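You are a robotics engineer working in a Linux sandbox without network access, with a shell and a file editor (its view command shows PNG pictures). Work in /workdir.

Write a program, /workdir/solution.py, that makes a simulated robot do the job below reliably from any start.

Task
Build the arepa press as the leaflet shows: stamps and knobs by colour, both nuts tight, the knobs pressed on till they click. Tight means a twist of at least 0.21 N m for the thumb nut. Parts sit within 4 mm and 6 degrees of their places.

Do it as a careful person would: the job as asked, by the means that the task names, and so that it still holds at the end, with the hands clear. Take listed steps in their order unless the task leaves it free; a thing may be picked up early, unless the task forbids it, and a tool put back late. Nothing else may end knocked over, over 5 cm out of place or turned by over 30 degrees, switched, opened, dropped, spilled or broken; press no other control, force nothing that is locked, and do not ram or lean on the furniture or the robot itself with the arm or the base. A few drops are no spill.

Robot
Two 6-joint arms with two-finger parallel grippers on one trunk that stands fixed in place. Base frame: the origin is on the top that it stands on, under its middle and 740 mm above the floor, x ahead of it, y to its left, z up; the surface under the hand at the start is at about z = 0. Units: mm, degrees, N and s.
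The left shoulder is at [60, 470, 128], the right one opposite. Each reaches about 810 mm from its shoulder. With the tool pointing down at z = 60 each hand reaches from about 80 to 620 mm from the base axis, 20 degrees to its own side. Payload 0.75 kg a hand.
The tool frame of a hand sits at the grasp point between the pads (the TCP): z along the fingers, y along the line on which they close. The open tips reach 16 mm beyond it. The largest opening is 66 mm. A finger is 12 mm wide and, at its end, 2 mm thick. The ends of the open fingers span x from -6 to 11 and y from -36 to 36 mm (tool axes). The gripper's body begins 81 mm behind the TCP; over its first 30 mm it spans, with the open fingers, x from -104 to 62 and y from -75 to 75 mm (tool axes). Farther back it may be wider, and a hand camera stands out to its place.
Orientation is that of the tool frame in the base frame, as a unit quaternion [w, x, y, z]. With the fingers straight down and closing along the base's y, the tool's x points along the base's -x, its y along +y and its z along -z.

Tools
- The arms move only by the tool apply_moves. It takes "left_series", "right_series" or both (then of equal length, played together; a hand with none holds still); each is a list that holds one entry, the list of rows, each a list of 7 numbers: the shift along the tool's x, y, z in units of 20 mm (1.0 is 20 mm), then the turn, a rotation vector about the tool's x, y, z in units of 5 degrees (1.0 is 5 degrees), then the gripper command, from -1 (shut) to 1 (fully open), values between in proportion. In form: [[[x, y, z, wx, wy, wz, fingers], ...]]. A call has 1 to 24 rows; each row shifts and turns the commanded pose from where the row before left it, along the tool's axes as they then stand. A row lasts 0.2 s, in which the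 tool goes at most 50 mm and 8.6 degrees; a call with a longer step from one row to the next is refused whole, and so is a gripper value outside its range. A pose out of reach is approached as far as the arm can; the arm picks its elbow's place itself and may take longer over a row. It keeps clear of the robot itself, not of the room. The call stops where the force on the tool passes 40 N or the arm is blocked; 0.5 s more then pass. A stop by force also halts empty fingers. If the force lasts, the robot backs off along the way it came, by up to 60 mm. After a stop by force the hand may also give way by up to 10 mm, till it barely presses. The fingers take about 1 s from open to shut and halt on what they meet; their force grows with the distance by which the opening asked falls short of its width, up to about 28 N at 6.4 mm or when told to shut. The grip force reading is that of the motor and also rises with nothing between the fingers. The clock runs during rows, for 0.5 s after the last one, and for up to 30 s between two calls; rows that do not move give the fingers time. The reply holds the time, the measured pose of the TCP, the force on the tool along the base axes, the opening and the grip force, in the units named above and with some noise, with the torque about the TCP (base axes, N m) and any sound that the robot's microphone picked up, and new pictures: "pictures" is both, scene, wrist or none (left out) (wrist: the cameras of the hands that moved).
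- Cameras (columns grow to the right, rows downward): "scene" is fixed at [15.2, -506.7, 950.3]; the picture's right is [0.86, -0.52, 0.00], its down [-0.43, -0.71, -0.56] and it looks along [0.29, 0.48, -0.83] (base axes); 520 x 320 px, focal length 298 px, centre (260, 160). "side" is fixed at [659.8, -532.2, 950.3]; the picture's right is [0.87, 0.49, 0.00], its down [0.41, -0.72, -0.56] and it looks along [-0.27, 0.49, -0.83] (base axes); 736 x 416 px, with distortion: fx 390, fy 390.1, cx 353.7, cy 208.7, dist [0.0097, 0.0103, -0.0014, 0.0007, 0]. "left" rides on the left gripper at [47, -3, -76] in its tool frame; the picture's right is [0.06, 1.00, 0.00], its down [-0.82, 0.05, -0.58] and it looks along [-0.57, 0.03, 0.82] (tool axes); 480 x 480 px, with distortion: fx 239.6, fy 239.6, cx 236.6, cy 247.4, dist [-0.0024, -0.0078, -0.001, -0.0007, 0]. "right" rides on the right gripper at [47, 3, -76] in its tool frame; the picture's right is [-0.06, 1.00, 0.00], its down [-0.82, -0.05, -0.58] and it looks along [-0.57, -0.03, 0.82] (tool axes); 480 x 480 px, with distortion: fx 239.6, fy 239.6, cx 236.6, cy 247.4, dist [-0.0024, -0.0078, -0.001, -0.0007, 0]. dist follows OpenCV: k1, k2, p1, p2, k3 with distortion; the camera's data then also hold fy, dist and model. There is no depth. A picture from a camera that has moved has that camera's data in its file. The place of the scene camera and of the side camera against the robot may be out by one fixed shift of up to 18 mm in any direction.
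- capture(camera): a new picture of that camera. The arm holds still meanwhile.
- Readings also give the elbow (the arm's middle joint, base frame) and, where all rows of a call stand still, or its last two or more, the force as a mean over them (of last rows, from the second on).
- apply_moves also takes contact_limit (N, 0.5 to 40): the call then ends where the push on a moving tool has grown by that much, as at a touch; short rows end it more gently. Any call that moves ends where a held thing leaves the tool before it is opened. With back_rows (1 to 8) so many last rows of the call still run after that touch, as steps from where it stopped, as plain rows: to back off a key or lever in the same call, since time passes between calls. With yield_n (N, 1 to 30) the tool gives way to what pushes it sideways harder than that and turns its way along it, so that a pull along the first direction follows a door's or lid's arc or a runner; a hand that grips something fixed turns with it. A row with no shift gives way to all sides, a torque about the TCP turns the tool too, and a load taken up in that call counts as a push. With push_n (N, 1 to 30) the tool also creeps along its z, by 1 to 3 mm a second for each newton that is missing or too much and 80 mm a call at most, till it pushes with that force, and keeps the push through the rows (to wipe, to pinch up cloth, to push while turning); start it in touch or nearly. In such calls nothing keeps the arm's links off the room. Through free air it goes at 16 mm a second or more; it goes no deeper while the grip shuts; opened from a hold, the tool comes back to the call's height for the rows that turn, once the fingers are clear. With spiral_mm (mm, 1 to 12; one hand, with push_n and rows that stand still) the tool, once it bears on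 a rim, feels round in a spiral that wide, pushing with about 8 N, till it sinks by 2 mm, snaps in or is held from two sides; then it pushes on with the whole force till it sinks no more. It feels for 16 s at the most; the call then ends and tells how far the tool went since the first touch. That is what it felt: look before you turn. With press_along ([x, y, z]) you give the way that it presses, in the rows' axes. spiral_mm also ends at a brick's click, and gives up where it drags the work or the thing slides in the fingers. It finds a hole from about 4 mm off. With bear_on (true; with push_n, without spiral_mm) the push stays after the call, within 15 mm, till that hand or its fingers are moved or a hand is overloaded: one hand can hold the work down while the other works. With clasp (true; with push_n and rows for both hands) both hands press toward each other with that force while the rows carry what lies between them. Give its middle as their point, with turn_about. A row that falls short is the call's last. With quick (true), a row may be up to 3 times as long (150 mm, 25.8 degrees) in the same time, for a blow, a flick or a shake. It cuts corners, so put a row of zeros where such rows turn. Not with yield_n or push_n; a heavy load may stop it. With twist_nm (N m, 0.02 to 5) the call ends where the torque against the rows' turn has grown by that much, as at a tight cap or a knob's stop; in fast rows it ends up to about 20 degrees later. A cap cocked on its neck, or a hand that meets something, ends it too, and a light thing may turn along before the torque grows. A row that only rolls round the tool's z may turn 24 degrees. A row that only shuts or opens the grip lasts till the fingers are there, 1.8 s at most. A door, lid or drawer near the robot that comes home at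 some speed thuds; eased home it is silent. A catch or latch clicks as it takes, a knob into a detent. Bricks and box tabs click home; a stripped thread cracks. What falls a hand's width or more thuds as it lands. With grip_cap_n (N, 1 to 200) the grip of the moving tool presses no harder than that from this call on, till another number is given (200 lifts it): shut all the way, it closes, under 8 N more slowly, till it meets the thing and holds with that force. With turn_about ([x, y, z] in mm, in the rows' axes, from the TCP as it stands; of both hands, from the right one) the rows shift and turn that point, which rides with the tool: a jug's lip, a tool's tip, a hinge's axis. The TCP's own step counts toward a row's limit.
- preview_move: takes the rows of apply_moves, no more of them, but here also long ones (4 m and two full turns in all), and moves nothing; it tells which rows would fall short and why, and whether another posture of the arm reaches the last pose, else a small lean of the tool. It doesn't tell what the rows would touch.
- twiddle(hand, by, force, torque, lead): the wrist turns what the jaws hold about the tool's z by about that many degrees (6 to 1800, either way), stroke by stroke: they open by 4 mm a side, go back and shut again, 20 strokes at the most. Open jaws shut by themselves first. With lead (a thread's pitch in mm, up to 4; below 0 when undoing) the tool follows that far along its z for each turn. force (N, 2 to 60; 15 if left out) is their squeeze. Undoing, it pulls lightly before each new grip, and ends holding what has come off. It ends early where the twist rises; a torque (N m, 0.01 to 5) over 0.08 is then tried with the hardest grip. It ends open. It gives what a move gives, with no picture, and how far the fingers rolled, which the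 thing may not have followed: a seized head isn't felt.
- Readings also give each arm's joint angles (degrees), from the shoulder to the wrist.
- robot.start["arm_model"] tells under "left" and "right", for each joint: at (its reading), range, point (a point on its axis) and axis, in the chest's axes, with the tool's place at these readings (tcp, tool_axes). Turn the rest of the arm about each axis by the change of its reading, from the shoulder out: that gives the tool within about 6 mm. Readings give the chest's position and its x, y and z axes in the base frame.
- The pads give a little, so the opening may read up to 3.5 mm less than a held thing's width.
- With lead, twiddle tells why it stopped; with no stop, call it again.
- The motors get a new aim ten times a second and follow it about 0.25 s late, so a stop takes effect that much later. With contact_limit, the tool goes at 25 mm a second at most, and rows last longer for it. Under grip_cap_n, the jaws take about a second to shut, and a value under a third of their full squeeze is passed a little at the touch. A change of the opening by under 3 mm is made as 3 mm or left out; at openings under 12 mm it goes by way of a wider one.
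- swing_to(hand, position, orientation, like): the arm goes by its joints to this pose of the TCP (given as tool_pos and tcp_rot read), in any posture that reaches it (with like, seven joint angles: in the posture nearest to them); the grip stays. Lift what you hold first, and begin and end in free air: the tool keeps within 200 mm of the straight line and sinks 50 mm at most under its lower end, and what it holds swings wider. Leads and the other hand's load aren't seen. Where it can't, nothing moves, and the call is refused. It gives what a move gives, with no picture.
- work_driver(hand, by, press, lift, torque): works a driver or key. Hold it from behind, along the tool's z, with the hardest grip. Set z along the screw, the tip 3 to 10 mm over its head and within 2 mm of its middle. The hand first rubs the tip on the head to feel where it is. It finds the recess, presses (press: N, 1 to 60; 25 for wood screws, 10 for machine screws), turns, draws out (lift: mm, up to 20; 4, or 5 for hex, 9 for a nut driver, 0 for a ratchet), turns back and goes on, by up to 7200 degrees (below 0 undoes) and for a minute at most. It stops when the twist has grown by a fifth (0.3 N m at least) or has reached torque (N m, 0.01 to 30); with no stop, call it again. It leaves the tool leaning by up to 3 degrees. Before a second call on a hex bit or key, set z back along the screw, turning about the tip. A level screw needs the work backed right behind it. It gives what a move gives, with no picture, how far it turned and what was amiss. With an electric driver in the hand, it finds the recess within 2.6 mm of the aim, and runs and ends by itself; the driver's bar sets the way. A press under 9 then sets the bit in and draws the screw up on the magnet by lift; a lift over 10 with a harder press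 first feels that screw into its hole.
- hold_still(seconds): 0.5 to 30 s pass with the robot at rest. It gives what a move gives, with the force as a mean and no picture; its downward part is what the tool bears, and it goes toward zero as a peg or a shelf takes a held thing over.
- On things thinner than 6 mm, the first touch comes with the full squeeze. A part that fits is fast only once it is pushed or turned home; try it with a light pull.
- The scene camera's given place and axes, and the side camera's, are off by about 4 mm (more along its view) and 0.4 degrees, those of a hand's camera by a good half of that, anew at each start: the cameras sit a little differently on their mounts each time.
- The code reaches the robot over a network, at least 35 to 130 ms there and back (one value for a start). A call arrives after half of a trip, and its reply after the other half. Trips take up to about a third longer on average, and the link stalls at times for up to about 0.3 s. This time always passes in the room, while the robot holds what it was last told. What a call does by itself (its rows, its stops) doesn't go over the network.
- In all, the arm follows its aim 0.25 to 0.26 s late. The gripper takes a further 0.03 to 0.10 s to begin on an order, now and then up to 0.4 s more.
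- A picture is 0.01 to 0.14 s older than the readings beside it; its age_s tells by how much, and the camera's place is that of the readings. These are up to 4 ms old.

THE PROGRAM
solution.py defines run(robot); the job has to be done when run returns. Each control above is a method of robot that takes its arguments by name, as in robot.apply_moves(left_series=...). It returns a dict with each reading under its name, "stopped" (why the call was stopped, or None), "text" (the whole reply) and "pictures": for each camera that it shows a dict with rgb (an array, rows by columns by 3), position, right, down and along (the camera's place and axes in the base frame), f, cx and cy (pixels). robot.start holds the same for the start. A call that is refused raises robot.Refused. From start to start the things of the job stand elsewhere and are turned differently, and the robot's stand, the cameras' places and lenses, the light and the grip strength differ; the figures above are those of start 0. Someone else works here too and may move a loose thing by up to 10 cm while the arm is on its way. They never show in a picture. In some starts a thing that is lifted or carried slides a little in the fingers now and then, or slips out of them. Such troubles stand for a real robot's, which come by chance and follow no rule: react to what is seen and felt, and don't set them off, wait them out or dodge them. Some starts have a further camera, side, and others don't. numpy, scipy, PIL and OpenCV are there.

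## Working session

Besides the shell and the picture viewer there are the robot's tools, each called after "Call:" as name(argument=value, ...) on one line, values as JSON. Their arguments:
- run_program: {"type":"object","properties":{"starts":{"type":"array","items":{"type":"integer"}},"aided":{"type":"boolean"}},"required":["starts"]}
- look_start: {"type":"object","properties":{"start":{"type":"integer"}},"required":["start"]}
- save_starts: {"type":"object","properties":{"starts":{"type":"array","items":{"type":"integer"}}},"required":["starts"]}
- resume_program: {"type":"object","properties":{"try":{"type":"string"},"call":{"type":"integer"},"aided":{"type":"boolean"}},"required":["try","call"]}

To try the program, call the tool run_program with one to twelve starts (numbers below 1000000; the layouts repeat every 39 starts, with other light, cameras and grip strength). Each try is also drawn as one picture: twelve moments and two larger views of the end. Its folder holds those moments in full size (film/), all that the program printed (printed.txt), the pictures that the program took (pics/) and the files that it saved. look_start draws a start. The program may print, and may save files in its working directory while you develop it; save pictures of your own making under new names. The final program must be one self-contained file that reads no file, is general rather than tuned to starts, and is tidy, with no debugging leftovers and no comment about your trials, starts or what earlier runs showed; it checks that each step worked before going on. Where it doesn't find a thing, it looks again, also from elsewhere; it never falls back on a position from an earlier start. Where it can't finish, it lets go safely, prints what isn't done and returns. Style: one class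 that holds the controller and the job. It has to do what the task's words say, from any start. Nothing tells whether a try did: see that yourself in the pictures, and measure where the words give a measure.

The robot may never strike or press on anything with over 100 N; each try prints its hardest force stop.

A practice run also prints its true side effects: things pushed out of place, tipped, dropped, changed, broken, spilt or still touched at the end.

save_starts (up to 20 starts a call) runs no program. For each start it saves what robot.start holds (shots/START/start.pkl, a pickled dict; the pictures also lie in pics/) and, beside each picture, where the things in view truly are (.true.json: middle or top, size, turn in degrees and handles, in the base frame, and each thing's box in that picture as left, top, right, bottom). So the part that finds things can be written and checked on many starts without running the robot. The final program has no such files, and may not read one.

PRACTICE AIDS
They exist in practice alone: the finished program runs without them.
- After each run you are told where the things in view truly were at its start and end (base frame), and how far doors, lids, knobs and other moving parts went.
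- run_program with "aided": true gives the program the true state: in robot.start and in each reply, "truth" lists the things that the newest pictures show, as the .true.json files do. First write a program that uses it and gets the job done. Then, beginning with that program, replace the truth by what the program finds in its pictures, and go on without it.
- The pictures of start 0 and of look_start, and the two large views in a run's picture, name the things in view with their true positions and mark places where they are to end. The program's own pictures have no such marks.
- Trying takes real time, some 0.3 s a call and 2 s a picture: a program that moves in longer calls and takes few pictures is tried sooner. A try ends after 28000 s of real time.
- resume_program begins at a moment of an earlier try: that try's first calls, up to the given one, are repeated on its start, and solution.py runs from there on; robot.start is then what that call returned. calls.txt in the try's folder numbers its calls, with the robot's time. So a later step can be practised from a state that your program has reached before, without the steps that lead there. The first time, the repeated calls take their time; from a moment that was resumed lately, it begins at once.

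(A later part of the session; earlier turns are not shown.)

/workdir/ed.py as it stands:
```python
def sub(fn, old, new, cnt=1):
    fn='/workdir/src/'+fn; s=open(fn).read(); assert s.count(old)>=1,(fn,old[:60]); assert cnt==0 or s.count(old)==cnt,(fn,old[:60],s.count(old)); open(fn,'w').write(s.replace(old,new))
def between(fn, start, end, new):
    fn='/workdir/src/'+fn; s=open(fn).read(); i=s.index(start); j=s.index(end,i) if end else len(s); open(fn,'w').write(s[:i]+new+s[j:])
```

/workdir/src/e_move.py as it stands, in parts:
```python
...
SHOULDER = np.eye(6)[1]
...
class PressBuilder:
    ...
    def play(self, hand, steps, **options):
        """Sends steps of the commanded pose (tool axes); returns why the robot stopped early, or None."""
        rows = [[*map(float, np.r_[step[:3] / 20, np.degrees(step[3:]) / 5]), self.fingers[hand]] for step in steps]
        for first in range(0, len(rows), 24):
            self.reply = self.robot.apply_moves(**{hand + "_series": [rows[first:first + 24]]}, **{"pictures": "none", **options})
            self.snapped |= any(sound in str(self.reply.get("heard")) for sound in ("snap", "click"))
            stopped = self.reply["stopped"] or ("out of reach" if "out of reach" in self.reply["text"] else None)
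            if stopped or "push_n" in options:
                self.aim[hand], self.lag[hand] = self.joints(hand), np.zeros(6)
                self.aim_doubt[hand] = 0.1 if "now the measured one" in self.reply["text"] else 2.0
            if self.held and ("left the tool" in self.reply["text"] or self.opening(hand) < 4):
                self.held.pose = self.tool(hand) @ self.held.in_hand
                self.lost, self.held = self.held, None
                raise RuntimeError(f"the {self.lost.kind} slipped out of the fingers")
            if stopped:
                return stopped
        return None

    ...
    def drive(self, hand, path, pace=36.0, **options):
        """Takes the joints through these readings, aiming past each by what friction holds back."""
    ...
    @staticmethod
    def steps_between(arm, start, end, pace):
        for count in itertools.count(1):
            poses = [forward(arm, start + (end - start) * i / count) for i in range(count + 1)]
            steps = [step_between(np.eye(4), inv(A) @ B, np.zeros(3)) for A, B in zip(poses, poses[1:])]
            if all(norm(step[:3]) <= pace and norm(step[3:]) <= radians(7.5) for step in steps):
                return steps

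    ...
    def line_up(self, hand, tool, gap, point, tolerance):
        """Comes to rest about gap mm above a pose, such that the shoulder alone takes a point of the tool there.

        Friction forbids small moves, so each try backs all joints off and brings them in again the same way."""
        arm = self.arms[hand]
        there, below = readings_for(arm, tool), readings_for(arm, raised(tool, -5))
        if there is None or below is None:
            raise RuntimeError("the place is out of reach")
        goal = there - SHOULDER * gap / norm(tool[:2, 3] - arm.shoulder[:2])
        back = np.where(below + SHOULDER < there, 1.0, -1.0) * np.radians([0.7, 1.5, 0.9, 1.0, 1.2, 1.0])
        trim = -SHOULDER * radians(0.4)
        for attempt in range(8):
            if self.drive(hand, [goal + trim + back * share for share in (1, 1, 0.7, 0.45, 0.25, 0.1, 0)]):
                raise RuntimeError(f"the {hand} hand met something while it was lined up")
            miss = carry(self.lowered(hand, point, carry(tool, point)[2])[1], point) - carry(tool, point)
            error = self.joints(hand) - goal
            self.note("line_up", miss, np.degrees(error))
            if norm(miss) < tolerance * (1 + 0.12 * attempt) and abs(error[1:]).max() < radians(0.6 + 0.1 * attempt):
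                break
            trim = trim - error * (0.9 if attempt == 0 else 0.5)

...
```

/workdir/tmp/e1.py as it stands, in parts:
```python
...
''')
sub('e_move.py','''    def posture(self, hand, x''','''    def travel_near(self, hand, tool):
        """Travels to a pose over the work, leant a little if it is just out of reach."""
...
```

```bash
cd /workdir && ./sm 024; grep -h -E "pressed|heard" runs/024_start*/notes.txt | sed 's/  */ /g; s/apply_moves//' | cut -c1-70 | tr '\n' ';'; echo; for s in 54 88; do grep -E "stroke|risen|came down|twist" runs/024_start$s/notes.txt | sed 's/  */ /g' | cut -c1-60 | head -50| tr '\n' ';'; echo; done
```

```text
54:  463 the force on the tool passed its limit at 40 N (the readings are ; insp 0 spir 2 plans 21
57:  insp 0 spir 4 plans 23
58:  insp 0 spir 3 plans 19
88:  158 ASIDE nut None [560.2 94.2 0. ] 4.46 12.92 left 22 [264. 148. 0.]; 177 ASIDE nut None [559.8 -84.5 0. ] 2.03 inf right 22 [180. -62. 0.]; 393 the force on the tool passed its limit at 40 N (the readings are ; 393 TROUBLE the right hand met something while it was lined up; insp 0 spir 3 plans 21
 !! 642  heard: snap; 643 pressed [ 1.9 0.7 -1.3] [-5.5, -7.3, -1.3]; !! 670  heard: snap; 671 pressed [ 0.3 2. -2. ] [-0.9, -0.9, 3.3]; !! 718  heard: snap; 719 pressed [ 1.1 1.7 -1.8] [-7.6, -7.1, -4.7]; !! 746  heard: snap; 747 pressed [ 0.9 1.6 -1.9] [-5.4, -3.2, -1.1]; !! 645  heard: snap; 646 pressed [ 0. 2.1 -0.9] [2.2, 5.2, 4.2]; !! 671  heard: snap; 672 pressed [ 1.6 2.8 -1.9] [6.1, 5.9, 6.5]; !! 719  heard: snap; 720 pressed [ 0.1 0.5 -2.1] [-5.6, -5.3, -2.5]; !! 747  heard: snap; 748 pressed [ 2.6 0.9 -2.3] [1.1, 0.5, 6.1]; 553 pressed [ 1.1 -0.9 -0.6] [7.3, -7.2, 8.6]; !! 554  heard: snap; 555 pressed [ 1.1 -2.1 -1.4] [-5.5, 7.1, -0.1]; !! 587  heard: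 snap; 588 pressed [ 1.6 1.2 -1.8] [-7.1, -9.0, -2.9]; !! 634  heard: snap; 635 pressed [ 2.3 0.9 -1.8] [-0.2, 1.6, 4.4]; !! 661  heard: snap; 662 pressed [ 1.8 1. -1.6] [-4.0, -4.4, -1.5]; !! 668  heard: snap stopped in row 3 (left hand): the force on the to; 668 pressed [ 1.9 -0.8 -0.9] [-4.8, 5.3, -0.8]; 698 pressed [ 2.5 -0.7 2.1] [-12.2, 15.2, -6.5]; !! 699  heard: snap; 700 pressed [ 6.3 -3.6 1. ] [-8.1, 10.2, -4.3]; !! 749  heard: snap stopped in row 2 (right hand): the force on the t; 749 pressed [1.7 1.3 0.4] [-14.7, -13.0, -8.1]; !! 776  heard: snap stopped in row 3 (right hand): the force on the t; 776 pressed [ 2.5 0.6 -1.8] [2.0, 1.0, 4.9];
 400 came down [ 0.9 -0.2 -1.5]; 403 stroke 331.36 27.9 False 96.19; 405 risen 109.84; 413 came down [ 1.4 -0.7 0.5]; 416 stroke 331.61 27.9 False 97.08; 418 risen 110.26; 425 came down [0.5 0. 2. ]; 428 stroke 331.36 30.3 False 96.59; 430 risen 108.2; 435 came down [ 0.1 1. -1.9]; 439 stroke 331.52 27.9 False 91.09; 441 risen 104.62; 446 came down [-1.5 0.6 1.3]; 450 stroke 331.37 27.9 False 96.28; 452 risen 110.52; 460 came down [0.2 0.5 2.4]; 464 twist 0.07 -35.64; 465 twist 0.08 -32.63; 466 twist 0.1 -30.05; 467 twist 0.02 -26.64; 468 twist 0.06 -23.86; 469 twist 0.02 -20.93; 470 twist 0.07 -17.83; 471 twist 0.11 -14.64; 472 twist 0.1 -12.0; 473 twist 0.12 -8.77; 474 twist 0.09 -5.76; 475 twist 0.12 -2.75; 476 twist 0.09 0.38; 477 twist 0.07 3.25; 478 stroke 331.45 27.9 False 98.05; 480 risen 118.04; 485 came down [0.2 0. 2.4]; 490 twist 0.37 61.02; 491 twist 0.48 63.35; 492 twist 0.61 66.07; 492 stroke 232.56 28.6 True 95.04; 494 risen 115.83; 532 came down [ 0.5 -1. -1.5]; 535 stroke 332.07 28.2 False 98.32; 537 risen 112.9; 544 came down [-0.6 -1. -2.4]; 547 stroke 332.0 30.3 False 97.36; 549 risen 109.64; 554 came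 down [-1.2 -0.2 1.4]; 557 stroke 331.97 28.2 False 99.15; 559 risen 108.23; 566 came down [-0.5 -0.2 0.4]; 569 stroke 331.58 28.2 False 98.27; 571 risen 106.06;
 449 came down [-0.2 0.4 0. ]; 452 stroke 331.11 30.0 False 99.05; 454 risen 115.76; 462 came down [0.5 1.4 1.2]; 465 stroke 331.39 27.9 False 100.93; 467 risen 115.78; 473 came down [ 0.4 0.7 -2.4]; 476 stroke 331.54 28.1 False 96.17; 478 risen 111.33; 484 came down [-0.2 1.2 0.8]; 487 stroke 331.61 30.1 False 97.18; 489 risen 111.69; 495 came down [-0.3 0.7 -2.1]; 499 stroke 331.29 28.3 False 93.31; 501 risen 106.92; 506 came down [-0.8 1. -1. ]; 510 stroke 331.43 28.0 False 94.07; 512 risen 107.57; 517 came down [-0. 0.4 0.2]; 522 twist 0.28 57.53; 523 twist 0.42 59.91; 524 twist 0.48 62.75; 524 stroke 228.51 28.1 True 93.81; 526 risen 109.62; 559 came down [-0.5 -0.3 0.5]; 562 stroke 331.38 30.0 False 98.94; 564 risen 118.21; 570 came down [-0.7 -0.1 -2. ]; 573 stroke 331.52 29.5 False 96.95; 575 risen 115.11; 582 came down [0.2 0.3 1.3]; 585 stroke 330.96 28.1 False 98.97; 587 risen 112.05; 594 came down [-0.5 -0.3 -1.2]; 598 stroke 331.67 30.0 False 94.84; 600 risen 113.26; 606 came down [ 0.4 -0.1 -1.1]; 610 stroke 331.64 28.1 False 95.28; 612 risen 110.57; 617 came down [ 0.2 -0.6 -1.2]; 621 stroke 331.67 27.9 False 94.37; 623 risen 113.93; 628 came down [-0.7 0.4 0.5]; 633 twist 0.18 44.45; 634 twist 0.48 46.54; 635 twist 0.55 49.74; 635 stroke 216.91 28.0 True 96.58; 637 risen 111.85; 666 came down [0.6 0.4 0. ]; 696 came down [0.7 0.7 2.5];
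```

```bash
cd /workdir && ./lg 024_start88 389 396 | cut -c1-150; ./ln 024_start88 385 425 | cut -c1-130; grep "line_up" runs/024_start88/notes.txt | awk '$1>388 && $1<420' | cut -c1-100; ./lg 024_start54 462 464
```

```text
389 r 2 d 0 0 0 0 0 0 |p 253.5 -7.0 21.4 |F -1 -4 4 |o 34 |j 58 32 88 30 56 -85 
390 r 3 d -17 -2 -32 1 -0 -1 |p 251.7 -10.6 28.7 |F -0 -1 -12 |o 34 |j 58 32 86 28 60 -83 
391 r 23 d 59 -204 -144 18 -0 34 |p 493.9 -36.6 157.0 |F 4 1 2 |o 34 |j 39 46 36 20 82 -50 
392 r 1 d 0 0 0 0 0 0 |p 493.9 -36.6 157.0 |F 4 2 2 |o 34 |j 39 46 36 20 82 -50 
393 r 8 d 3 32 15 -0 -1 -1 |p 475.7 -39.4 138.8 |F -18 -14 -3 |o 34 |j 40 41 48 20 75 -51 STOP
394 r 21 d -38 200 131 -19 -1 -34 |p 253.2 -8.6 26.8 |F 2 2 1 |o 34 |j 58 32 87 29 58 -84 
395 r 1 d 0 0 0 0 0 0 |p 253.1 -8.9 26.2 |F 3 2 2 |o 34 |j 58 32 87 29 58 -84 
396 r 6 d 12 -1 21 0 2 -0 |p 255.4 -4.0 21.4 |F 0 -2 17 |o 34 |j 58 32 87 28 56 -84 
 386 refind [-0.6 1.6 -1.4] 137 0.86
 387 close_in 22.0 0 [-0.7 -0.8 0.6]
 388 close_in 0.0 0 [-1.3 -0.4 0.4]
 389 gripped 33.7 27.5
 392 bed 70 1.0 [-0.6 0.4 0. 0.1 -0.1 0.1]
 392 hold 125 0.9 [ 1. -0.2 -2.2 0. -0. 0.1]
 392 est [ 4.3 29.8 150.8] true [ 3.5 29.1 151. ] tilt 1 -1
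 !! 393 stopped in row 3 (right hand): the force on the tool passed its limit at 40 N (the readings are from after the stop)
 393 TROUBLE the right hand met something while it was lined up
 395 hold 125 0.87 [-0.9 -0.2 0.8 0.1 -1.6 0. ]
 399 PLAN bridge None 0.0 [253.7 -0.5 6.4] 2 right 29 12.4 True
 401 refind [ 0.2 -0.3 -0. ] 185 0.73
 403 refind [-0.3 1. 0.1] 139 0.91
 404 close_in 22.0 0 [ 3.6 -0.1 4.7]
 406 close_in 22.0 1 [ 0.6 -1.2 1.6]
 407 close_in 0.0 0 [ 1.2 -1.5 0.1]
 408 gripped 33.7 26.9
 411 bed 66 1.0 [-0.7 0.7 0.3 0.2 -0. 0.1]
 411 hold 124 0.83 [ 0.4 -0.2 -2.3 -0.4 0. -0.3]
 411 est [ 5.6 30.3 143. ] true [ 4.5 29.1 143. ] tilt 1 0
 416 lined [ 0.5 0.3 130.2]
 417 sunk [ 0.2 0. 115.8] [-1.9, -3.4, -0.7]
 418 down [ 0.6 1.1 75.5] [7.2, 4.7, 15.2]
 422 bed 73 1.0 [-0.7 0.8 0. 0.1 0. 0. ]
 422 home 140 0.83 [ 1.5 0.9 -0.3] 0.16
 422 est [ 1.5 0.9 81.7] true [-0. -0. 82.] tilt 0 0
 422 STATE 11 t 962.0 real 1178
 422 PLAN nut None -162.0 [269.4 146.3 0. ] 0 left 8 0.3 True
   412 line_up [ 3.9 -3.4 -0. ] [-0.4  0.6 -0.1 -0.2 -0.   0. ]
   413 line_up [-1.8  1.5  0. ] [ 0.2 -0.   0.   0.1  0.   0. ]
   414 line_up [-1.6  0.4  0. ] [ 0.1 -0.   0.2 -0.  -0.   0.2]
   415 line_up [-1.1 -0.2  0. ] [ 0.  -0.4  0.4  0.1 -0.1 -0.1]
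   416 line_up [ 0.3 -0.5  0. ] [-0.1  0.4 -0.5  0.   0.6 -0.1]
462 l 2 d 0 0 0 0 0 0 |p 425.9 18.5 116.2 |F 4 -5 3 |o 30 |j 50 49 34 3 92 166 
463 l 20 d 0 0 1 0 0 166 |p 420.7 21.3 115.1 |F -2 3 0 |o 28 |j 50 49 34 3 94 38 twist_nm=0.25 STOP
464 l 2 d 0 0 0 0 0 3 |p 420.8 21.4 115.1 |F 6 -6 5 |o 28 |j 50 49 34 3 94 36 
```

```bash
cd /workdir && python - <<'E'
from ed import *
sub('e_move.py','''    def steps_between(arm, start, end, pace):
        for count in itertools.count(1):
''','''    def steps_between(arm, start, end, pace):
        """Steps of at most pace mm from one posture to another. A stretched elbow moves slowly, or its friction reads as a force."""
        for count in itertools.count(1 + int(abs(end[2] - start[2]) / (0.07 * (end[2] + start[2])))):
''')
sub('e_move.py','''        trim = -SHOULDER * radians(0.4)
        for attempt in range(8):
            if self.drive(hand, [goal + trim + back * share for share in (1, 1, 0.7, 0.45, 0.25, 0.1, 0)]):
                raise RuntimeError(f"the {hand} hand met something while it was lined up")
''','''        trim = -SHOULDER * radians(0.4)
        for attempt in range(8):
            path = [goal + trim + back * share for share in (1, 1, 0.7, 0.45, 0.25, 0.1, 0)]
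            if self.drive(hand, path) and self.drive(hand, path, 6.0):
                raise RuntimeError(f"the {hand} hand met something while it was lined up")
''')
E
./mk; python mock.py 20 | tail -c 200
```

```text
Traceback (most recent call last):
  File "/workdir/mock.py", line 47, in <module>
    r,b=world(n); t0=time.time(); print(f'\n{n} ({len(b.parts)}):',end=' ')
        ~~~~~^^^
  File "/workdir/mock.py", line 42, in world
    S=survey_of(n); r=Fake(S.st); b=Mock(r); b.arms=S.arms; b.bed=S.bed; b.leaflet=find_leaflet(S.V,b.bed); b.take_stock(S.V,KIT); C=find_clutter(S.V); C=C[clearance(make_room(None,None,[p for p in b.parts if p.kind!='bridge']),C)>30]; pickle.dump(({k:v for k,v in S.st.items() if k!='pictures'},S.arms,b.bed,b.leaflet,b.parts,C),open(f,'wb'))
  File "/workdir/dv.py", line 47, in survey_of
    st,L=pickle.load(open(f'runs/007_start{s}/log.pkl','rb')); return setup(st,L)
                     ~~~~^^^^^^^^^^^^^^^^^^^^^^^^^^^^^^^^^^^
FileNotFoundError: [Errno 2] No such file or directory: 'runs/007_start20/log.pkl'
```

Call:
run_program(starts=[59,60,61,62,63,64,65,66,67,68,69,70], aided=true)

```text
start 59: the program ran to its end; ended at 1586 s after 730 calls; force stops 0; side effects: none; picture: runs/025_start59/film.png
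truly, at the start (base frame, mm): arepa press bed middle [407.0, -96.0, 52.0], turned -89.0 degrees; mould ring middle [170.0, -239.0, 14.0], turned 152.0 degrees; yellow dough stamp middle [275.0, -388.0, 56.0], turned 84.0 degrees; mould ring middle [254.0, 215.0, 14.0], turned 82.0 degrees; red dough stamp middle [332.0, 353.0, 56.0], turned 19.0 degrees; mould ring middle [372.0, -592.0, 14.0], turned 114.0 degrees; green dough stamp middle [426.0, -387.0, 56.0], turned 66.0 degrees; mould ring middle [112.0, 84.0, 14.0], turned -168.0 degrees; blue dough stamp middle [358.0, 148.0, 56.0], turned -113.0 degrees; guide bridge middle [279.0, -75.0, 18.0], turned -92.0 degrees; spacer sleeve middle [649.0, 112.0, 28.0], turned -103.0 degrees; spacer sleeve middle [566.0, -205.0, 28.0], turned -164.0 degrees; yellow palm knob middle [464.0, 206.0, 15.0], turned -13.0 degrees; red palm knob middle [557.0, -536.0, 15.0], turned -66.0 degrees; green palm knob middle [511.0, 94.0, 15.0], turned -31.0 degrees; blue palm knob middle [521.0, -295.0, 15.0], turned -139.0 degrees
truly, at the end (base frame, mm): arepa press bed middle [407.0, -96.0, 52.0], turned -89.0 degrees; mould ring middle [409.0, -132.0, 29.0], turned 144.0 degrees; yellow dough stamp middle [407.0, 13.0, 71.0], turned 118.0 degrees; mould ring middle [408.0, 13.0, 29.0], turned 50.0 degrees; red dough stamp middle [408.0, -59.0, 71.0], turned -54.0 degrees; mould ring middle [411.0, -203.0, 29.0], turned -168.0 degrees; green dough stamp middle [409.0, -131.0, 71.0], turned 97.0 degrees; mould ring middle [409.0, -60.0, 29.0], turned 127.0 degrees; blue dough stamp middle [411.0, -203.0, 71.0], turned 176.0 degrees; guide bridge middle [409.0, -95.0, 82.0], turned -89.0 degrees; spacer sleeve middle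 [406.0, 66.0, 48.0], turned -115.0 degrees; spacer sleeve middle [411.0, -258.0, 48.0], turned -141.0 degrees; yellow palm knob middle [407.0, 13.0, 130.0], turned -36.0 degrees; red palm knob middle [408.0, -59.0, 130.0], turned -7.0 degrees; green palm knob middle [409.0, -131.0, 130.0], turned -73.0 degrees; blue palm knob middle [411.0, -203.0, 130.0], turned -122.0 degrees
all steps done

start 60: the program ran to its end; ended at 1535 s after 712 calls; force stops 0; side effects: none; picture: runs/025_start60/film.png
truly, at the start (base frame, mm): arepa press bed middle [415.0, -15.0, 52.0], turned -88.0 degrees; mould ring middle [146.0, -325.0, 14.0], turned 112.0 degrees; yellow dough stamp middle [287.0, -451.0, 56.0], turned 118.0 degrees; mould ring middle [491.0, 268.0, 14.0], turned -79.0 degrees; red dough stamp middle [384.0, 219.0, 56.0], turned -159.0 degrees; mould ring middle [205.0, -81.0, 14.0], turned 154.0 degrees; green dough stamp middle [416.0, -341.0, 56.0], turned 168.0 degrees; mould ring middle [107.0, 99.0, 14.0], turned -164.0 degrees; blue dough stamp middle [311.0, 361.0, 56.0], turned -103.0 degrees; guide bridge middle [294.0, -165.0, 18.0], turned -90.0 degrees; spacer sleeve middle [260.0, 282.0, 28.0], turned 142.0 degrees; spacer sleeve middle [566.0, -469.0, 28.0], turned -65.0 degrees; yellow palm knob middle [522.0, 357.0, 15.0], turned 81.0 degrees; red palm knob middle [573.0, -226.0, 15.0], turned -28.0 degrees; green palm knob middle [566.0, 276.0, 15.0], turned 106.0 degrees; blue palm knob middle [428.0, -252.0, 15.0], turned -100.0 degrees
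truly, at the end (base frame, mm): arepa press bed middle [415.0, -15.0, 52.0], turned -88.0 degrees; mould ring middle [421.0, -122.0, 29.0], turned 3.0 degrees; yellow dough stamp middle [412.0, 93.0, 71.0], turned -150.0 degrees; mould ring middle [412.0, 93.0, 29.0], turned -103.0 degrees; red dough stamp middle [414.0, 21.0, 71.0], turned -175.0 degrees; mould ring middle [419.0, -50.0, 29.0], turned 130.0 degrees; green dough stamp middle [418.0, -50.0, 71.0], turned -162.0 degrees; mould ring middle [415.0, 22.0, 29.0], turned -128.0 degrees; blue dough stamp middle [421.0, -122.0, 71.0], turned 179.0 degrees; guide bridge middle [416.0, -15.0, 82.0], turned -88.0 degrees; spacer sleeve middle [410.0, 147.0, 48.0], turned 113.0 degrees; spacer sleeve middle [423.0, -177.0, 48.0], turned 2.0 degrees; yellow palm knob middle [412.0, 93.0, 130.0], turned 50.0 degrees; red palm knob middle [414.0, 21.0, 130.0], turned -1.0 degrees; green palm knob middle [418.0, -50.0, 130.0], turned 23.0 degrees; blue palm knob middle [421.0, -122.0, 130.0], turned -119.0 degrees
all steps done

start 61: the program ran to its end; ended at 360 s after 175 calls; force stops 0; side effects: none; picture: runs/025_start61/film.png
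truly, at the start (base frame, mm): arepa press bed middle [422.0, -120.0, 52.0], turned -89.0 degrees; mould ring middle [358.0, -513.0, 14.0], turned 18.0 degrees; yellow dough stamp middle [157.0, -361.0, 56.0], turned -44.0 degrees; mould ring middle [251.0, 105.0, 14.0], turned 26.0 degrees; red dough stamp middle [317.0, 270.0, 56.0], turned -103.0 degrees; mould ring middle [603.0, -542.0, 14.0], turned -33.0 degrees; green dough stamp middle [413.0, -427.0, 56.0], turned -74.0 degrees; mould ring middle [653.0, 63.0, 14.0], turned -54.0 degrees; blue dough stamp middle [495.0, 262.0, 56.0], turned -44.0 degrees; guide bridge middle [147.0, -130.0, 6.0], turned -97.0 degrees; spacer sleeve middle [217.0, -78.0, 28.0], turned -51.0 degrees; spacer sleeve middle [520.0, -552.0, 28.0], turned 58.0 degrees; yellow palm knob middle [498.0, 172.0, 15.0], turned -12.0 degrees; red palm knob middle [519.0, -471.0, 15.0], turned -92.0 degrees; green palm knob middle [410.0, 165.0, 15.0], turned 137.0 degrees; blue palm knob middle [484.0, -358.0, 15.0], turned 154.0 degrees
truly, at the end (base frame, mm): arepa press bed middle [422.0, -120.0, 52.0], turned -89.0 degrees; mould ring middle [424.0, -84.0, 29.0], turned 74.0 degrees; yellow dough stamp middle [157.0, -361.0, 56.0], turned -44.0 degrees; mould ring middle [423.0, -13.0, 29.0], turned 1.0 degrees; red dough stamp middle [317.0, 270.0, 56.0], turned -103.0 degrees; mould ring middle [425.0, -157.0, 29.0], turned 43.0 degrees; green dough stamp middle [413.0, -427.0, 56.0], turned -74.0 degrees; mould ring middle [690.0, 12.0, 14.0], turned -50.0 degrees; blue dough stamp middle [495.0, 262.0, 56.0], turned -44.0 degrees; guide bridge middle [147.0, -130.0, 6.0], turned -97.0 degrees; spacer sleeve middle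 [217.0, -78.0, 28.0], turned -51.0 degrees; spacer sleeve middle [520.0, -552.0, 28.0], turned 58.0 degrees; red palm knob middle [519.0, -471.0, 15.0], turned -92.0 degrees; green palm knob middle [410.0, 165.0, 15.0], turned 137.0 degrees; blue palm knob middle [484.0, -358.0, 15.0], turned 154.0 degrees; thumb nut middle [531.0, -29.0, 9.0], turned -24.0 degrees
Trouble: the ring slipped out of the fingers
failed in step 3 RuntimeError('not fitted')

start 62: the program ran to its end; ended at 1525 s after 719 calls; force stops 0; side effects: none; picture: runs/025_start62/film.png
truly, at the start (base frame, mm): arepa press bed middle [376.0, -131.0, 52.0], turned -88.0 degrees; mould ring middle [145.0, -317.0, 14.0], turned 51.0 degrees; yellow dough stamp middle [243.0, -281.0, 56.0], turned -97.0 degrees; mould ring middle [263.0, 86.0, 14.0], turned -168.0 degrees; red dough stamp middle [133.0, 210.0, 56.0], turned 22.0 degrees; mould ring middle [516.0, -256.0, 14.0], turned -102.0 degrees; green dough stamp middle [363.0, -530.0, 56.0], turned -150.0 degrees; mould ring middle [588.0, 208.0, 14.0], turned -163.0 degrees; blue dough stamp middle [315.0, 208.0, 56.0], turned 174.0 degrees; guide bridge middle [148.0, -44.0, 6.0], turned 96.0 degrees; spacer sleeve middle [527.0, 49.0, 28.0], turned 157.0 degrees; spacer sleeve middle [540.0, -460.0, 28.0], turned -89.0 degrees; yellow palm knob middle [499.0, 306.0, 15.0], turned 120.0 degrees; red palm knob middle [444.0, -426.0, 15.0], turned -55.0 degrees; green palm knob middle [507.0, 109.0, 15.0], turned -36.0 degrees; blue palm knob middle [610.0, -400.0, 15.0], turned -93.0 degrees
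truly, at the end (base frame, mm): arepa press bed middle [376.0, -131.0, 52.0], turned -88.0 degrees; mould ring middle [382.0, -238.0, 29.0], turned 72.0 degrees; yellow dough stamp middle [374.0, -23.0, 71.0], turned -84.0 degrees; mould ring middle [377.0, -95.0, 29.0], turned 173.0 degrees; red dough stamp middle [377.0, -95.0, 71.0], turned 8.0 degrees; mould ring middle [379.0, -167.0, 29.0], turned -97.0 degrees; green dough stamp middle [379.0, -167.0, 71.0], turned -93.0 degrees; mould ring middle [374.0, -23.0, 29.0], turned 151.0 degrees; blue dough stamp middle [382.0, -238.0, 71.0], turned 114.0 degrees; guide bridge middle [378.0, -131.0, 82.0], turned 92.0 degrees; spacer sleeve middle [371.0, 31.0, 48.0], turned 146.0 degrees; spacer sleeve middle [384.0, -292.0, 48.0], turned -16.0 degrees; yellow palm knob middle [374.0, -23.0, 130.0], turned 85.0 degrees; red palm knob middle [377.0, -95.0, 130.0], turned -10.0 degrees; green palm knob middle [379.0, -167.0, 130.0], turned -99.0 degrees; blue palm knob middle [382.0, -238.0, 130.0], turned -64.0 degrees
all steps done

start 63: the program ran to its end; ended at 1170 s after 503 calls; force stops 0; side effects: none; picture: runs/025_start63/film.png
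truly, at the start (base frame, mm): arepa press bed middle [412.0, -78.0, 52.0], turned -82.0 degrees; mould ring middle [654.0, -355.0, 14.0], turned 76.0 degrees; yellow dough stamp middle [190.0, -382.0, 56.0], turned 9.0 degrees; mould ring middle [173.0, 274.0, 14.0], turned -175.0 degrees; red dough stamp middle [400.0, 321.0, 56.0], turned 30.0 degrees; mould ring middle [344.0, -320.0, 14.0], turned 98.0 degrees; green dough stamp middle [343.0, -509.0, 56.0], turned 89.0 degrees; mould ring middle [251.0, 148.0, 14.0], turned -88.0 degrees; blue dough stamp middle [486.0, 279.0, 56.0], turned -144.0 degrees; guide bridge middle [201.0, -64.0, 14.0], turned -60.0 degrees; spacer sleeve middle [553.0, 97.0, 28.0], turned -130.0 degrees; spacer sleeve middle [539.0, -32.0, 28.0], turned -83.0 degrees; yellow palm knob middle [721.0, 264.0, 15.0], turned 32.0 degrees; red palm knob middle [541.0, -509.0, 15.0], turned -171.0 degrees; green palm knob middle [479.0, 193.0, 15.0], turned -45.0 degrees; blue palm knob middle [471.0, -346.0, 15.0], turned -153.0 degrees
truly, at the end (base frame, mm): arepa press bed middle [412.0, -78.0, 52.0], turned -82.0 degrees; mould ring middle [430.0, -184.0, 29.0], turned -16.0 degrees; yellow dough stamp middle [400.0, 30.0, 71.0], turned -178.0 degrees; mould ring middle [399.0, 29.0, 29.0], turned -152.0 degrees; red dough stamp middle [410.0, -41.0, 71.0], turned -3.0 degrees; mould ring middle [419.0, -113.0, 29.0], turned 131.0 degrees; green dough stamp middle [420.0, -113.0, 71.0], turned 145.0 degrees; mould ring middle [409.0, -42.0, 29.0], turned -86.0 degrees; blue dough stamp middle [430.0, -184.0, 71.0], turned 143.0 degrees; guide bridge middle [414.0, -77.0, 82.0], turned -82.0 degrees; spacer sleeve middle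 [391.0, 82.0, 49.0], turned -143.0 degrees; spacer sleeve middle [437.0, -238.0, 49.0], turned -75.0 degrees; yellow palm knob middle [721.0, 264.0, 15.0], turned 32.0 degrees; red palm knob middle [541.0, -509.0, 15.0], turned -171.0 degrees; green palm knob middle [479.0, 193.0, 15.0], turned -45.0 degrees; blue palm knob middle [471.0, -346.0, 15.0], turned -153.0 degrees
Trouble: the left hand was stopped on its way: out of reach
Trouble: the left hand was stopped on its way: out of reach
Trouble: the left hand was stopped on its way: out of reach
failed in step 11 RuntimeError('not fitted')

start 64: the program ran to its end; ended at 1706 s after 783 calls; force stops 0; side effects: none; picture: runs/025_start64/film.png
truly, at the start (base frame, mm): arepa press bed middle [411.0, 24.0, 52.0], turned -92.0 degrees; mould ring middle [339.0, -205.0, 14.0], turned 1.0 degrees; yellow dough stamp middle [163.0, -347.0, 56.0], turned 180.0 degrees; mould ring middle [268.0, 372.0, 14.0], turned -89.0 degrees; red dough stamp middle [279.0, 265.0, 56.0], turned 138.0 degrees; mould ring middle [482.0, -338.0, 14.0], turned 94.0 degrees; green dough stamp middle [255.0, -437.0, 56.0], turned 38.0 degrees; mould ring middle [485.0, 300.0, 14.0], turned 6.0 degrees; blue dough stamp middle [404.0, 300.0, 56.0], turned -122.0 degrees; guide bridge middle [229.0, 9.0, 14.0], turned -64.0 degrees; spacer sleeve middle [553.0, 370.0, 28.0], turned 90.0 degrees; spacer sleeve middle [416.0, -380.0, 28.0], turned -158.0 degrees; yellow palm knob middle [566.0, 234.0, 15.0], turned 108.0 degrees; red palm knob middle [595.0, -363.0, 15.0], turned -130.0 degrees; green palm knob middle [549.0, 100.0, 15.0], turned 56.0 degrees; blue palm knob middle [557.0, -274.0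, 15.0], turned 139.0 degrees
truly, at the end (base frame, mm): arepa press bed middle [411.0, 24.0, 52.0], turned -92.0 degrees; mould ring middle [412.0, -13.0, 29.0], turned 15.0 degrees; yellow dough stamp middle [418.0, 131.0, 71.0], turned 60.0 degrees; mould ring middle [419.0, 131.0, 29.0], turned -116.0 degrees; red dough stamp middle [415.0, 59.0, 71.0], turned 133.0 degrees; mould ring middle [409.0, -84.0, 29.0], turned 126.0 degrees; green dough stamp middle [412.0, -13.0, 71.0], turned -28.0 degrees; mould ring middle [416.0, 59.0, 29.0], turned -24.0 degrees; blue dough stamp middle [409.0, -84.0, 71.0], turned 154.0 degrees; guide bridge middle [414.0, 23.0, 82.0], turned -93.0 degrees; spacer sleeve middle [420.0, 186.0, 48.0], turned 29.0 degrees; spacer sleeve middle [406.0, -138.0, 48.0], turned -84.0 degrees; yellow palm knob middle [418.0, 131.0, 130.0], turned -31.0 degrees; red palm knob middle [415.0, 59.0, 130.0], turned -37.0 degrees; green palm knob middle [412.0, -13.0, 130.0], turned 87.0 degrees; blue palm knob middle [409.0, -84.0, 130.0], turned 166.0 degrees
Trouble: the stamp slipped out of the fingers
all steps done

start 65: the program ran to its end; ended at 1185 s after 555 calls; force stops 0; side effects: none; picture: runs/025_start65/film.png
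truly, at the start (base frame, mm): arepa press bed middle [409.0, 1.0, 52.0], turned -96.0 degrees; mould ring middle [259.0, -307.0, 14.0], turned 152.0 degrees; yellow dough stamp middle [164.0, -354.0, 56.0], turned -115.0 degrees; mould ring middle [261.0, 140.0, 14.0], turned -88.0 degrees; red dough stamp middle [119.0, 302.0, 56.0], turned -56.0 degrees; mould ring middle [620.0, -302.0, 14.0], turned 79.0 degrees; green dough stamp middle [361.0, -305.0, 56.0], turned -99.0 degrees; mould ring middle [353.0, 253.0, 14.0], turned 160.0 degrees; blue dough stamp middle [328.0, 350.0, 56.0], turned -57.0 degrees; guide bridge middle [161.0, -93.0, 6.0], turned 94.0 degrees; spacer sleeve middle [522.0, 291.0, 28.0], turned -146.0 degrees; spacer sleeve middle [256.0, -180.0, 28.0], turned -44.0 degrees; yellow palm knob middle [616.0, 244.0, 15.0], turned 28.0 degrees; red palm knob middle [510.0, -338.0, 15.0], turned 74.0 degrees; green palm knob middle [540.0, 124.0, 15.0], turned -74.0 degrees; blue palm knob middle [484.0, -258.0, 15.0], turned 74.0 degrees
truly, at the end (base frame, mm): arepa press bed middle [409.0, 1.0, 52.0], turned -96.0 degrees; mould ring middle [401.0, -106.0, 29.0], turned 148.0 degrees; yellow dough stamp middle [421.0, 108.0, 71.0], turned 94.0 degrees; mould ring middle [414.0, 36.0, 29.0], turned -97.0 degrees; red dough stamp middle [414.0, 37.0, 71.0], turned 174.0 degrees; mould ring middle [408.0, -34.0, 29.0], turned 111.0 degrees; green dough stamp middle [407.0, -34.0, 71.0], turned -78.0 degrees; mould ring middle [422.0, 109.0, 29.0], turned 122.0 degrees; blue dough stamp middle [401.0, -107.0, 71.0], turned -120.0 degrees; guide bridge middle [411.0, 2.0, 82.0], turned 84.0 degrees; spacer sleeve middle [427.0, 162.0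, 49.0], turned 152.0 degrees; spacer sleeve middle [395.0, -160.0, 49.0], turned -40.0 degrees; yellow palm knob middle [616.0, 244.0, 15.0], turned 28.0 degrees; red palm knob middle [510.0, -338.0, 15.0], turned 74.0 degrees; green palm knob middle [540.0, 124.0, 15.0], turned -74.0 degrees; blue palm knob middle [484.0, -258.0, 15.0], turned 74.0 degrees
failed in step 11 RuntimeError('not fitted')

start 66: the program ran to its end; ended at 1555 s after 707 calls; force stops 0; side effects: none; picture: runs/025_start66/film.png
truly, at the start (base frame, mm): arepa press bed middle [393.0, -98.0, 52.0], turned -93.0 degrees; mould ring middle [213.0, -425.0, 14.0], turned 155.0 degrees; yellow dough stamp middle [353.0, -524.0, 56.0], turned -19.0 degrees; mould ring middle [525.0, 8.0, 14.0], turned 165.0 degrees; red dough stamp middle [237.0, 283.0, 56.0], turned 71.0 degrees; mould ring middle [316.0, -398.0, 14.0], turned -76.0 degrees; green dough stamp middle [477.0, -514.0, 56.0], turned 34.0 degrees; mould ring middle [201.0, -71.0, 14.0], turned 35.0 degrees; blue dough stamp middle [425.0, 340.0, 56.0], turned -96.0 degrees; guide bridge middle [285.0, -120.0, 18.0], turned -90.0 degrees; spacer sleeve middle [655.0, 247.0, 28.0], turned 78.0 degrees; spacer sleeve middle [397.0, -372.0, 28.0], turned -177.0 degrees; yellow palm knob middle [528.0, 281.0, 15.0], turned -90.0 degrees; red palm knob middle [591.0, -428.0, 15.0], turned 128.0 degrees; green palm knob middle [482.0, 181.0, 15.0], turned 66.0 degrees; blue palm knob middle [511.0, -343.0, 15.0], turned 33.0 degrees
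truly, at the end (base frame, mm): arepa press bed middle [393.0, -98.0, 52.0], turned -93.0 degrees; mould ring middle [389.0, -205.0, 29.0], turned 86.0 degrees; yellow dough stamp middle [402.0, 11.0, 71.0], turned 44.0 degrees; mould ring middle [403.0, 11.0, 29.0], turned 178.0 degrees; red dough stamp middle [398.0, -61.0, 71.0], turned 23.0 degrees; mould ring middle [393.0, -134.0, 29.0], turned -31.0 degrees; green dough stamp middle [393.0, -133.0, 71.0], turned 87.0 degrees; mould ring middle [398.0, -62.0, 29.0], turned 16.0 degrees; blue dough stamp middle [389.0, -205.0, 71.0], turned 175.0 degrees; guide bridge middle [395.0, -97.0, 82.0], turned -94.0 degrees; spacer sleeve middle [406.0, 64.0, 48.0], turned 51.0 degrees; spacer sleeve middle [385.0, -259.0, 48.0], turned -139.0 degrees; yellow palm knob middle [402.0, 11.0, 130.0], turned -117.0 degrees; red palm knob middle [398.0, -61.0, 130.0], turned 175.0 degrees; green palm knob middle [393.0, -133.0, 130.0], turned 2.0 degrees; blue palm knob middle [389.0, -205.0, 130.0], turned 57.0 degrees
all steps done

start 67: the program ran to its end; ended at 1535 s after 721 calls; force stops 1, the hardest at 40 N; side effects: none; picture: runs/025_start67/film.png
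truly, at the start (base frame, mm): arepa press bed middle [381.0, 27.0, 52.0], turned -88.0 degrees; mould ring middle [261.0, -156.0, 14.0], turned -5.0 degrees; yellow dough stamp middle [72.0, -318.0, 56.0], turned 128.0 degrees; mould ring middle [236.0, 271.0, 14.0], turned -90.0 degrees; red dough stamp middle [180.0, 363.0, 56.0], turned -97.0 degrees; mould ring middle [315.0, -445.0, 14.0], turned 84.0 degrees; green dough stamp middle [380.0, -274.0, 56.0], turned 177.0 degrees; mould ring middle [77.0, 295.0, 14.0], turned -176.0 degrees; blue dough stamp middle [293.0, 388.0, 56.0], turned 47.0 degrees; guide bridge middle [181.0, 57.0, 16.0], turned 62.0 degrees; spacer sleeve middle [437.0, 481.0, 28.0], turned 2.0 degrees; spacer sleeve middle [280.0, -347.0, 28.0], turned -74.0 degrees; yellow palm knob middle [380.0, 268.0, 15.0], turned 105.0 degrees; red palm knob middle [344.0, -369.0, 15.0], turned -51.0 degrees; green palm knob middle [481.0, 283.0, 15.0], turned -68.0 degrees; blue palm knob middle [504.0, -138.0, 15.0], turned 154.0 degrees
truly, at the end (base frame, mm): arepa press bed middle [381.0, 28.0, 52.0], turned -88.0 degrees; mould ring middle [384.0, -8.0, 29.0], turned -2.0 degrees; yellow dough stamp middle [379.0, 135.0, 71.0], turned -62.0 degrees; mould ring middle [382.0, 64.0, 29.0], turned -92.0 degrees; red dough stamp middle [381.0, 63.0, 71.0], turned 88.0 degrees; mould ring middle [386.0, -81.0, 29.0], turned 129.0 degrees; green dough stamp middle [384.0, -8.0, 71.0], turned -162.0 degrees; mould ring middle [379.0, 135.0, 29.0], turned 145.0 degrees; blue dough stamp middle [386.0, -80.0, 71.0], turned -17.0 degrees; guide bridge middle [382.0, 27.0, 82.0], turned 92.0 degrees; spacer sleeve middle [377.0, 189.0,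 48.0], turned -71.0 degrees; spacer sleeve middle [389.0, -134.0, 48.0], turned -35.0 degrees; yellow palm knob middle [379.0, 135.0, 130.0], turned 124.0 degrees; red palm knob middle [381.0, 63.0, 130.0], turned 18.0 degrees; green palm knob middle [384.0, -8.0, 130.0], turned -100.0 degrees; blue palm knob middle [386.0, -80.0, 130.0], turned 168.0 degrees
Trouble: the bridge slipped out of the fingers
all steps done

start 68: the program ran to its end; ended at 1502 s after 693 calls; force stops 0; side effects: none; picture: runs/025_start68/film.png
truly, at the start (base frame, mm): arepa press bed middle [400.0, -88.0, 52.0], turned -85.0 degrees; mould ring middle [161.0, -233.0, 14.0], turned -36.0 degrees; yellow dough stamp middle [185.0, -331.0, 56.0], turned -59.0 degrees; mould ring middle [258.0, 123.0, 14.0], turned -17.0 degrees; red dough stamp middle [287.0, 294.0, 56.0], turned 115.0 degrees; mould ring middle [591.0, -104.0, 14.0], turned -84.0 degrees; green dough stamp middle [341.0, -416.0, 56.0], turned 158.0 degrees; mould ring middle [399.0, 161.0, 14.0], turned -70.0 degrees; blue dough stamp middle [442.0, 299.0, 56.0], turned -11.0 degrees; guide bridge middle [275.0, -138.0, 18.0], turned -88.0 degrees; spacer sleeve middle [386.0, 234.0, 28.0], turned -43.0 degrees; spacer sleeve middle [476.0, -334.0, 28.0], turned -12.0 degrees; yellow palm knob middle [521.0, 322.0, 15.0], turned 95.0 degrees; red palm knob middle [413.0, -481.0, 15.0], turned 163.0 degrees; green palm knob middle [538.0, 179.0, 15.0], turned -68.0 degrees; blue palm knob middle [556.0, -358.0, 15.0], turned 125.0 degrees
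truly, at the end (base frame, mm): arepa press bed middle [400.0, -88.0, 52.0], turned -85.0 degrees; mould ring middle [404.0, -124.0, 29.0], turned -41.0 degrees; yellow dough stamp middle [392.0, 20.0, 71.0], turned 174.0 degrees; mould ring middle [399.0, -53.0, 29.0], turned -38.0 degrees; red dough stamp middle [398.0, -52.0, 71.0], turned 97.0 degrees; mould ring middle [412.0, -195.0, 29.0], turned -172.0 degrees; green dough stamp middle [405.0, -124.0, 71.0], turned -168.0 degrees; mould ring middle [392.0, 20.0, 29.0], turned -134.0 degrees; blue dough stamp middle [412.0, -195.0, 71.0], turned -97.0 degrees; guide bridge middle [402.0, -88.0, 82.0], turned -85.0 degrees; spacer sleeve middle [387.0, 73.0, 48.0], turned -58.0 degrees; spacer sleeve middle [416.0, -249.0, 48.0], turned 53.0 degrees; yellow palm knob middle [392.0, 20.0, 130.0], turned 61.0 degrees; red palm knob middle [398.0, -52.0, 130.0], turned -143.0 degrees; green palm knob middle [405.0, -124.0, 130.0], turned -140.0 degrees; blue palm knob middle [412.0, -195.0, 130.0], turned 165.0 degrees
all steps done

start 69: the program ran to its end; ended at 1693 s after 764 calls; force stops 0; side effects: none; picture: runs/025_start69/film.png
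truly, at the start (base frame, mm): arepa press bed middle [312.0, -27.0, 52.0], turned -91.0 degrees; mould ring middle [87.0, -294.0, 14.0], turned 78.0 degrees; yellow dough stamp middle [204.0, -378.0, 56.0], turned -116.0 degrees; mould ring middle [189.0, 209.0, 14.0], turned -21.0 degrees; red dough stamp middle [196.0, 363.0, 56.0], turned -139.0 degrees; mould ring middle [240.0, -281.0, 14.0], turned -54.0 degrees; green dough stamp middle [318.0, -440.0, 56.0], turned -63.0 degrees; mould ring middle [102.0, 16.0, 14.0], turned 14.0 degrees; blue dough stamp middle [331.0, 262.0, 56.0], turned 156.0 degrees; guide bridge middle [191.0, -27.0, 18.0], turned -90.0 degrees; spacer sleeve middle [426.0, -54.0, 28.0], turned 93.0 degrees; spacer sleeve middle [451.0, -217.0, 28.0], turned -146.0 degrees; yellow palm knob middle [374.0, 357.0, 15.0], turned -39.0 degrees; red palm knob middle [478.0, -438.0, 15.0], turned -147.0 degrees; green palm knob middle [506.0, 273.0, 15.0], turned -96.0 degrees; blue palm knob middle [377.0, -260.0, 15.0], turned -102.0 degrees
truly, at the end (base frame, mm): arepa press bed middle [312.0, -27.0, 52.0], turned -91.0 degrees; mould ring middle [312.0, -135.0, 29.0], turned 142.0 degrees; yellow dough stamp middle [317.0, 81.0, 71.0], turned 142.0 degrees; mould ring middle [318.0, 81.0, 29.0], turned -20.0 degrees; red dough stamp middle [315.0, 8.0, 71.0], turned -10.0 degrees; mould ring middle [314.0, -63.0, 29.0], turned -13.0 degrees; green dough stamp middle [313.0, -62.0, 71.0], turned -14.0 degrees; mould ring middle [316.0, 8.0, 29.0], turned 130.0 degrees; blue dough stamp middle [312.0, -134.0, 71.0], turned 48.0 degrees; guide bridge middle [314.0, -27.0, 82.0], turned -91.0 degrees; spacer sleeve middle [319.0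, 135.0, 48.0], turned 97.0 degrees; spacer sleeve middle [311.0, -190.0, 48.0], turned -111.0 degrees; yellow palm knob middle [317.0, 81.0, 130.0], turned -72.0 degrees; red palm knob middle [315.0, 8.0, 130.0], turned -90.0 degrees; green palm knob middle [313.0, -62.0, 130.0], turned -136.0 degrees; blue palm knob middle [312.0, -134.0, 130.0], turned -52.0 degrees
Trouble: the stamp would not go in
all steps done

start 70: the program ran to its end; ended at 1557 s after 735 calls; force stops 0; side effects: none; picture: runs/025_start70/film.png
truly, at the start (base frame, mm): arepa press bed middle [326.0, -63.0, 52.0], turned -87.0 degrees; mould ring middle [47.0, -261.0, 14.0], turned 132.0 degrees; yellow dough stamp middle [192.0, -413.0, 56.0], turned -30.0 degrees; mould ring middle [283.0, 411.0, 14.0], turned 135.0 degrees; red dough stamp middle [69.0, 234.0, 56.0], turned 26.0 degrees; mould ring middle [257.0, -297.0, 14.0], turned 177.0 degrees; green dough stamp middle [270.0, -519.0, 56.0], turned -178.0 degrees; mould ring middle [64.0, 109.0, 14.0], turned -89.0 degrees; blue dough stamp middle [228.0, 226.0, 56.0], turned 164.0 degrees; guide bridge middle [134.0, -79.0, 18.0], turned 90.0 degrees; spacer sleeve middle [435.0, -29.0, 28.0], turned 101.0 degrees; spacer sleeve middle [350.0, -316.0, 28.0], turned 70.0 degrees; yellow palm knob middle [483.0, 228.0, 15.0], turned 17.0 degrees; red palm knob middle [352.0, -496.0, 15.0], turned -122.0 degrees; green palm knob middle [395.0, 165.0, 15.0], turned -1.0 degrees; blue palm knob middle [455.0, -329.0, 15.0], turned -109.0 degrees
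truly, at the end (base frame, mm): arepa press bed middle [326.0, -63.0, 52.0], turned -87.0 degrees; mould ring middle [330.0, -99.0, 29.0], turned -11.0 degrees; yellow dough stamp middle [323.0, 46.0, 71.0], turned -137.0 degrees; mould ring middle [324.0, 46.0, 29.0], turned 92.0 degrees; red dough stamp middle [326.0, -26.0, 71.0], turned 48.0 degrees; mould ring middle [332.0, -171.0, 29.0], turned 154.0 degrees; green dough stamp middle [330.0, -98.0, 71.0], turned -112.0 degrees; mould ring middle [327.0, -27.0, 29.0], turned -94.0 degrees; blue dough stamp middle [332.0, -170.0, 71.0], turned 124.0 degrees; guide bridge middle [328.0, -62.0, 82.0], turned 93.0 degrees; spacer sleeve middle [320.0, 98.0, 48.0], turned 108.0 degrees; spacer sleeve middle [336.0, -225.0, 48.0], turned 112.0 degrees; yellow palm knob middle [323.0, 46.0, 130.0], turned -8.0 degrees; red palm knob middle [326.0, -26.0, 130.0], turned -58.0 degrees; green palm knob middle [330.0, -98.0, 130.0], turned -77.0 degrees; blue palm knob middle [332.0, -170.0, 130.0], turned -81.0 degrees
Trouble: the ring slipped out of the fingers
Trouble: the bridge slipped out of the fingers
all steps done
```

```bash
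cd /workdir; ./sm 025 5; W=130 ./nt 025_start61 3 4 | head -30; echo; W=130 ./nt 025_start63 11 12 | grep -v " bed " | head -24; echo;  W=130 ./nt 025_start65 11 12 | head -20
```

```text
59:  insp 0 spir 2 plans 22
60:  insp 0 spir 1 plans 21
61:  94 the held thing left the tool; 94 TROUBLE the ring slipped out of the fingers; if STEP not in SKIP and not b.do_step(STEP): raise RuntimeError('not ;RuntimeError: not fitted; insp 0 spir 0 plans 5
62:  insp 0 spir 3 plans 22
63:  480 left hand out of reach: the arm is stretched; short by 13.0 mm an; 480 TROUBLE the left hand was stopped on its way: out of reach; 483 left hand out of reach: joint 3 at its end (1 is at the shoulder); 483 TROUBLE the left hand was stopped on its way: out of reach; 503 left hand out of reach: joint 3 at its end (1 is at the shoulder); insp 7 spir 0 plans 22
64:  155 the held thing left the tool; 155 TROUBLE the stamp slipped out of the fingers; insp 2 spir 1 plans 24
65:  if STEP not in SKIP and not b.do_step(STEP): raise RuntimeError('not ;RuntimeError: not fitted; insp 10 spir 1 plans 23
66:  insp 0 spir 2 plans 22
67:  122 the right tool went since the first touch: [-0.3, 0.6, -1.1] the ; 347 the held thing left the tool; 347 TROUBLE the bridge slipped out of the fingers; insp 0 spir 1 plans 21
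68:  insp 0 spir 2 plans 20
69:  237 TROUBLE the stamp would not go in; insp 0 spir 2 plans 19
70:  113 the held thing left the tool; 113 TROUBLE the ring slipped out of the fingers; 321 the held thing left the tool; 321 TROUBLE the bridge slipped out of the fingers; insp 0 spir 1 plans 21
 153 STATE 3 t 317.6 real 309
Traceback (most recent call last):
 File "solution.py", line 2041, in run
 if STEP not in SKIP and not b.do_step(STEP): raise RuntimeError('not fitted')
 ^^^^^^^^^^^^^^^^^^^^^^^^^^^^^^^^
RuntimeError: not fitted

 322 STATE 11 t 702.1 real 787
 322 PLAN nut None -162.0 [541.6 27.6 0. ] 0 left 29 3.9 True
 325 refind [-0.7 -0.4 -0.1] 32 1.0
 327 refind [0. 0. 0.1] 55 0.0
 336 inspect nut None [543.5 104.8 18. ] 3 204 0.97 [546.2 103.1 0. ] 0.0
 336 PLAN nut None -162.0 [546.2 103.1 0. ] 0 left 15 1.4 True
 338 refind [ 0.7 -0.2 0.2] 34 1.0
 340 refind [-0.3 -0.1 -0.1] 55 1.0
 341 close_in 22.0 0 [ 1.4 1.4 -32.9]
 343 close_in 22.0 1 [ 1.3 1.3 -33.4]
 344 close_in 0.0 0 [ 1.3 1.3 -55.4]
 344 gripped 47.9 0.0
 357 inspect nut None [543.5 107.2 18. ] 3 204 0.96 [546.3 103.1 0. ] 0.0
 357 PLAN nut None -162.0 [546.3 103.1 0. ] 0 left 15 1.4 True
 359 refind [ 0.6 -0.2 0.2] 34 1.0
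 362 refind [-0.3 -0.1 0.5] 55 1.0
 363 close_in 22.0 0 [ 0.9 -1.9 -38.4]
 365 close_in 22.0 1 [ 0.9 -1.9 -38.4]
 366 close_in 0.0 0 [ 3.8 -0.7 -34.3]
 366 gripped 47.9 0.1
 379 inspect nut None [543.2 107.1 18. ] 3 202 0.94 [546.3 103.1 0. ] 0.0
 379 PLAN nut None -162.0 [546.3 103.1 0. ] 0 left 15 1.4 True
 381 refind [ 0.9 -0.5 0.1] 33 1.0
 384 refind [-0.5 0.2 0.4] 51 0.96

 343 STATE 11 t 725.1 real 830
 343 PLAN nut None -162.0 [585. 10.1 0. ] 0 left 35 7.7 True
 347 refind [ 0.7 -1.2 -0. ] 31 1.0
 349 refind [0. 0. 0.] 56 0.0
 358 inspect nut None [549.9 83. 18. ] 3 203 0.82 [554. 79.9 0. ] 0.0
 358 PLAN nut None -162.0 [554. 79.9 0. ] 0 left 22 5.5 True
 360 refind [ 0.2 -1. 0.5] 34 0.94
 363 refind [-1.2 1.1 0.1] 50 0.96
 364 close_in 22.0 0 [ 1.9 -0.9 -44.3]
 366 close_in 22.0 1 [ 1.9 -0.9 -44.3]
 367 close_in 0.0 0 [ 2.5 -0.1 -57.6]
 367 gripped 48.0 0.1
 380 inspect nut None [550.2 83.9 18. ] 3 202 0.82 [554.6 80. 0. ] 0.0
 380 PLAN nut None -162.0 [554.6 80. 0. ] 0 left 22 5.4 True
 382 refind [-0. -1.7 0.4] 33 0.94
 385 refind [-1. 1.6 0.9] 51 1.0
 386 close_in 22.0 0 [ 1.2 -2.6 -45. ]
 388 close_in 22.0 1 [ 1.2 -2.6 -45. ]
 389 close_in 0.0 0 [ 1.8 -1. -61.5]
 389 gripped 48.0 0.2
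```

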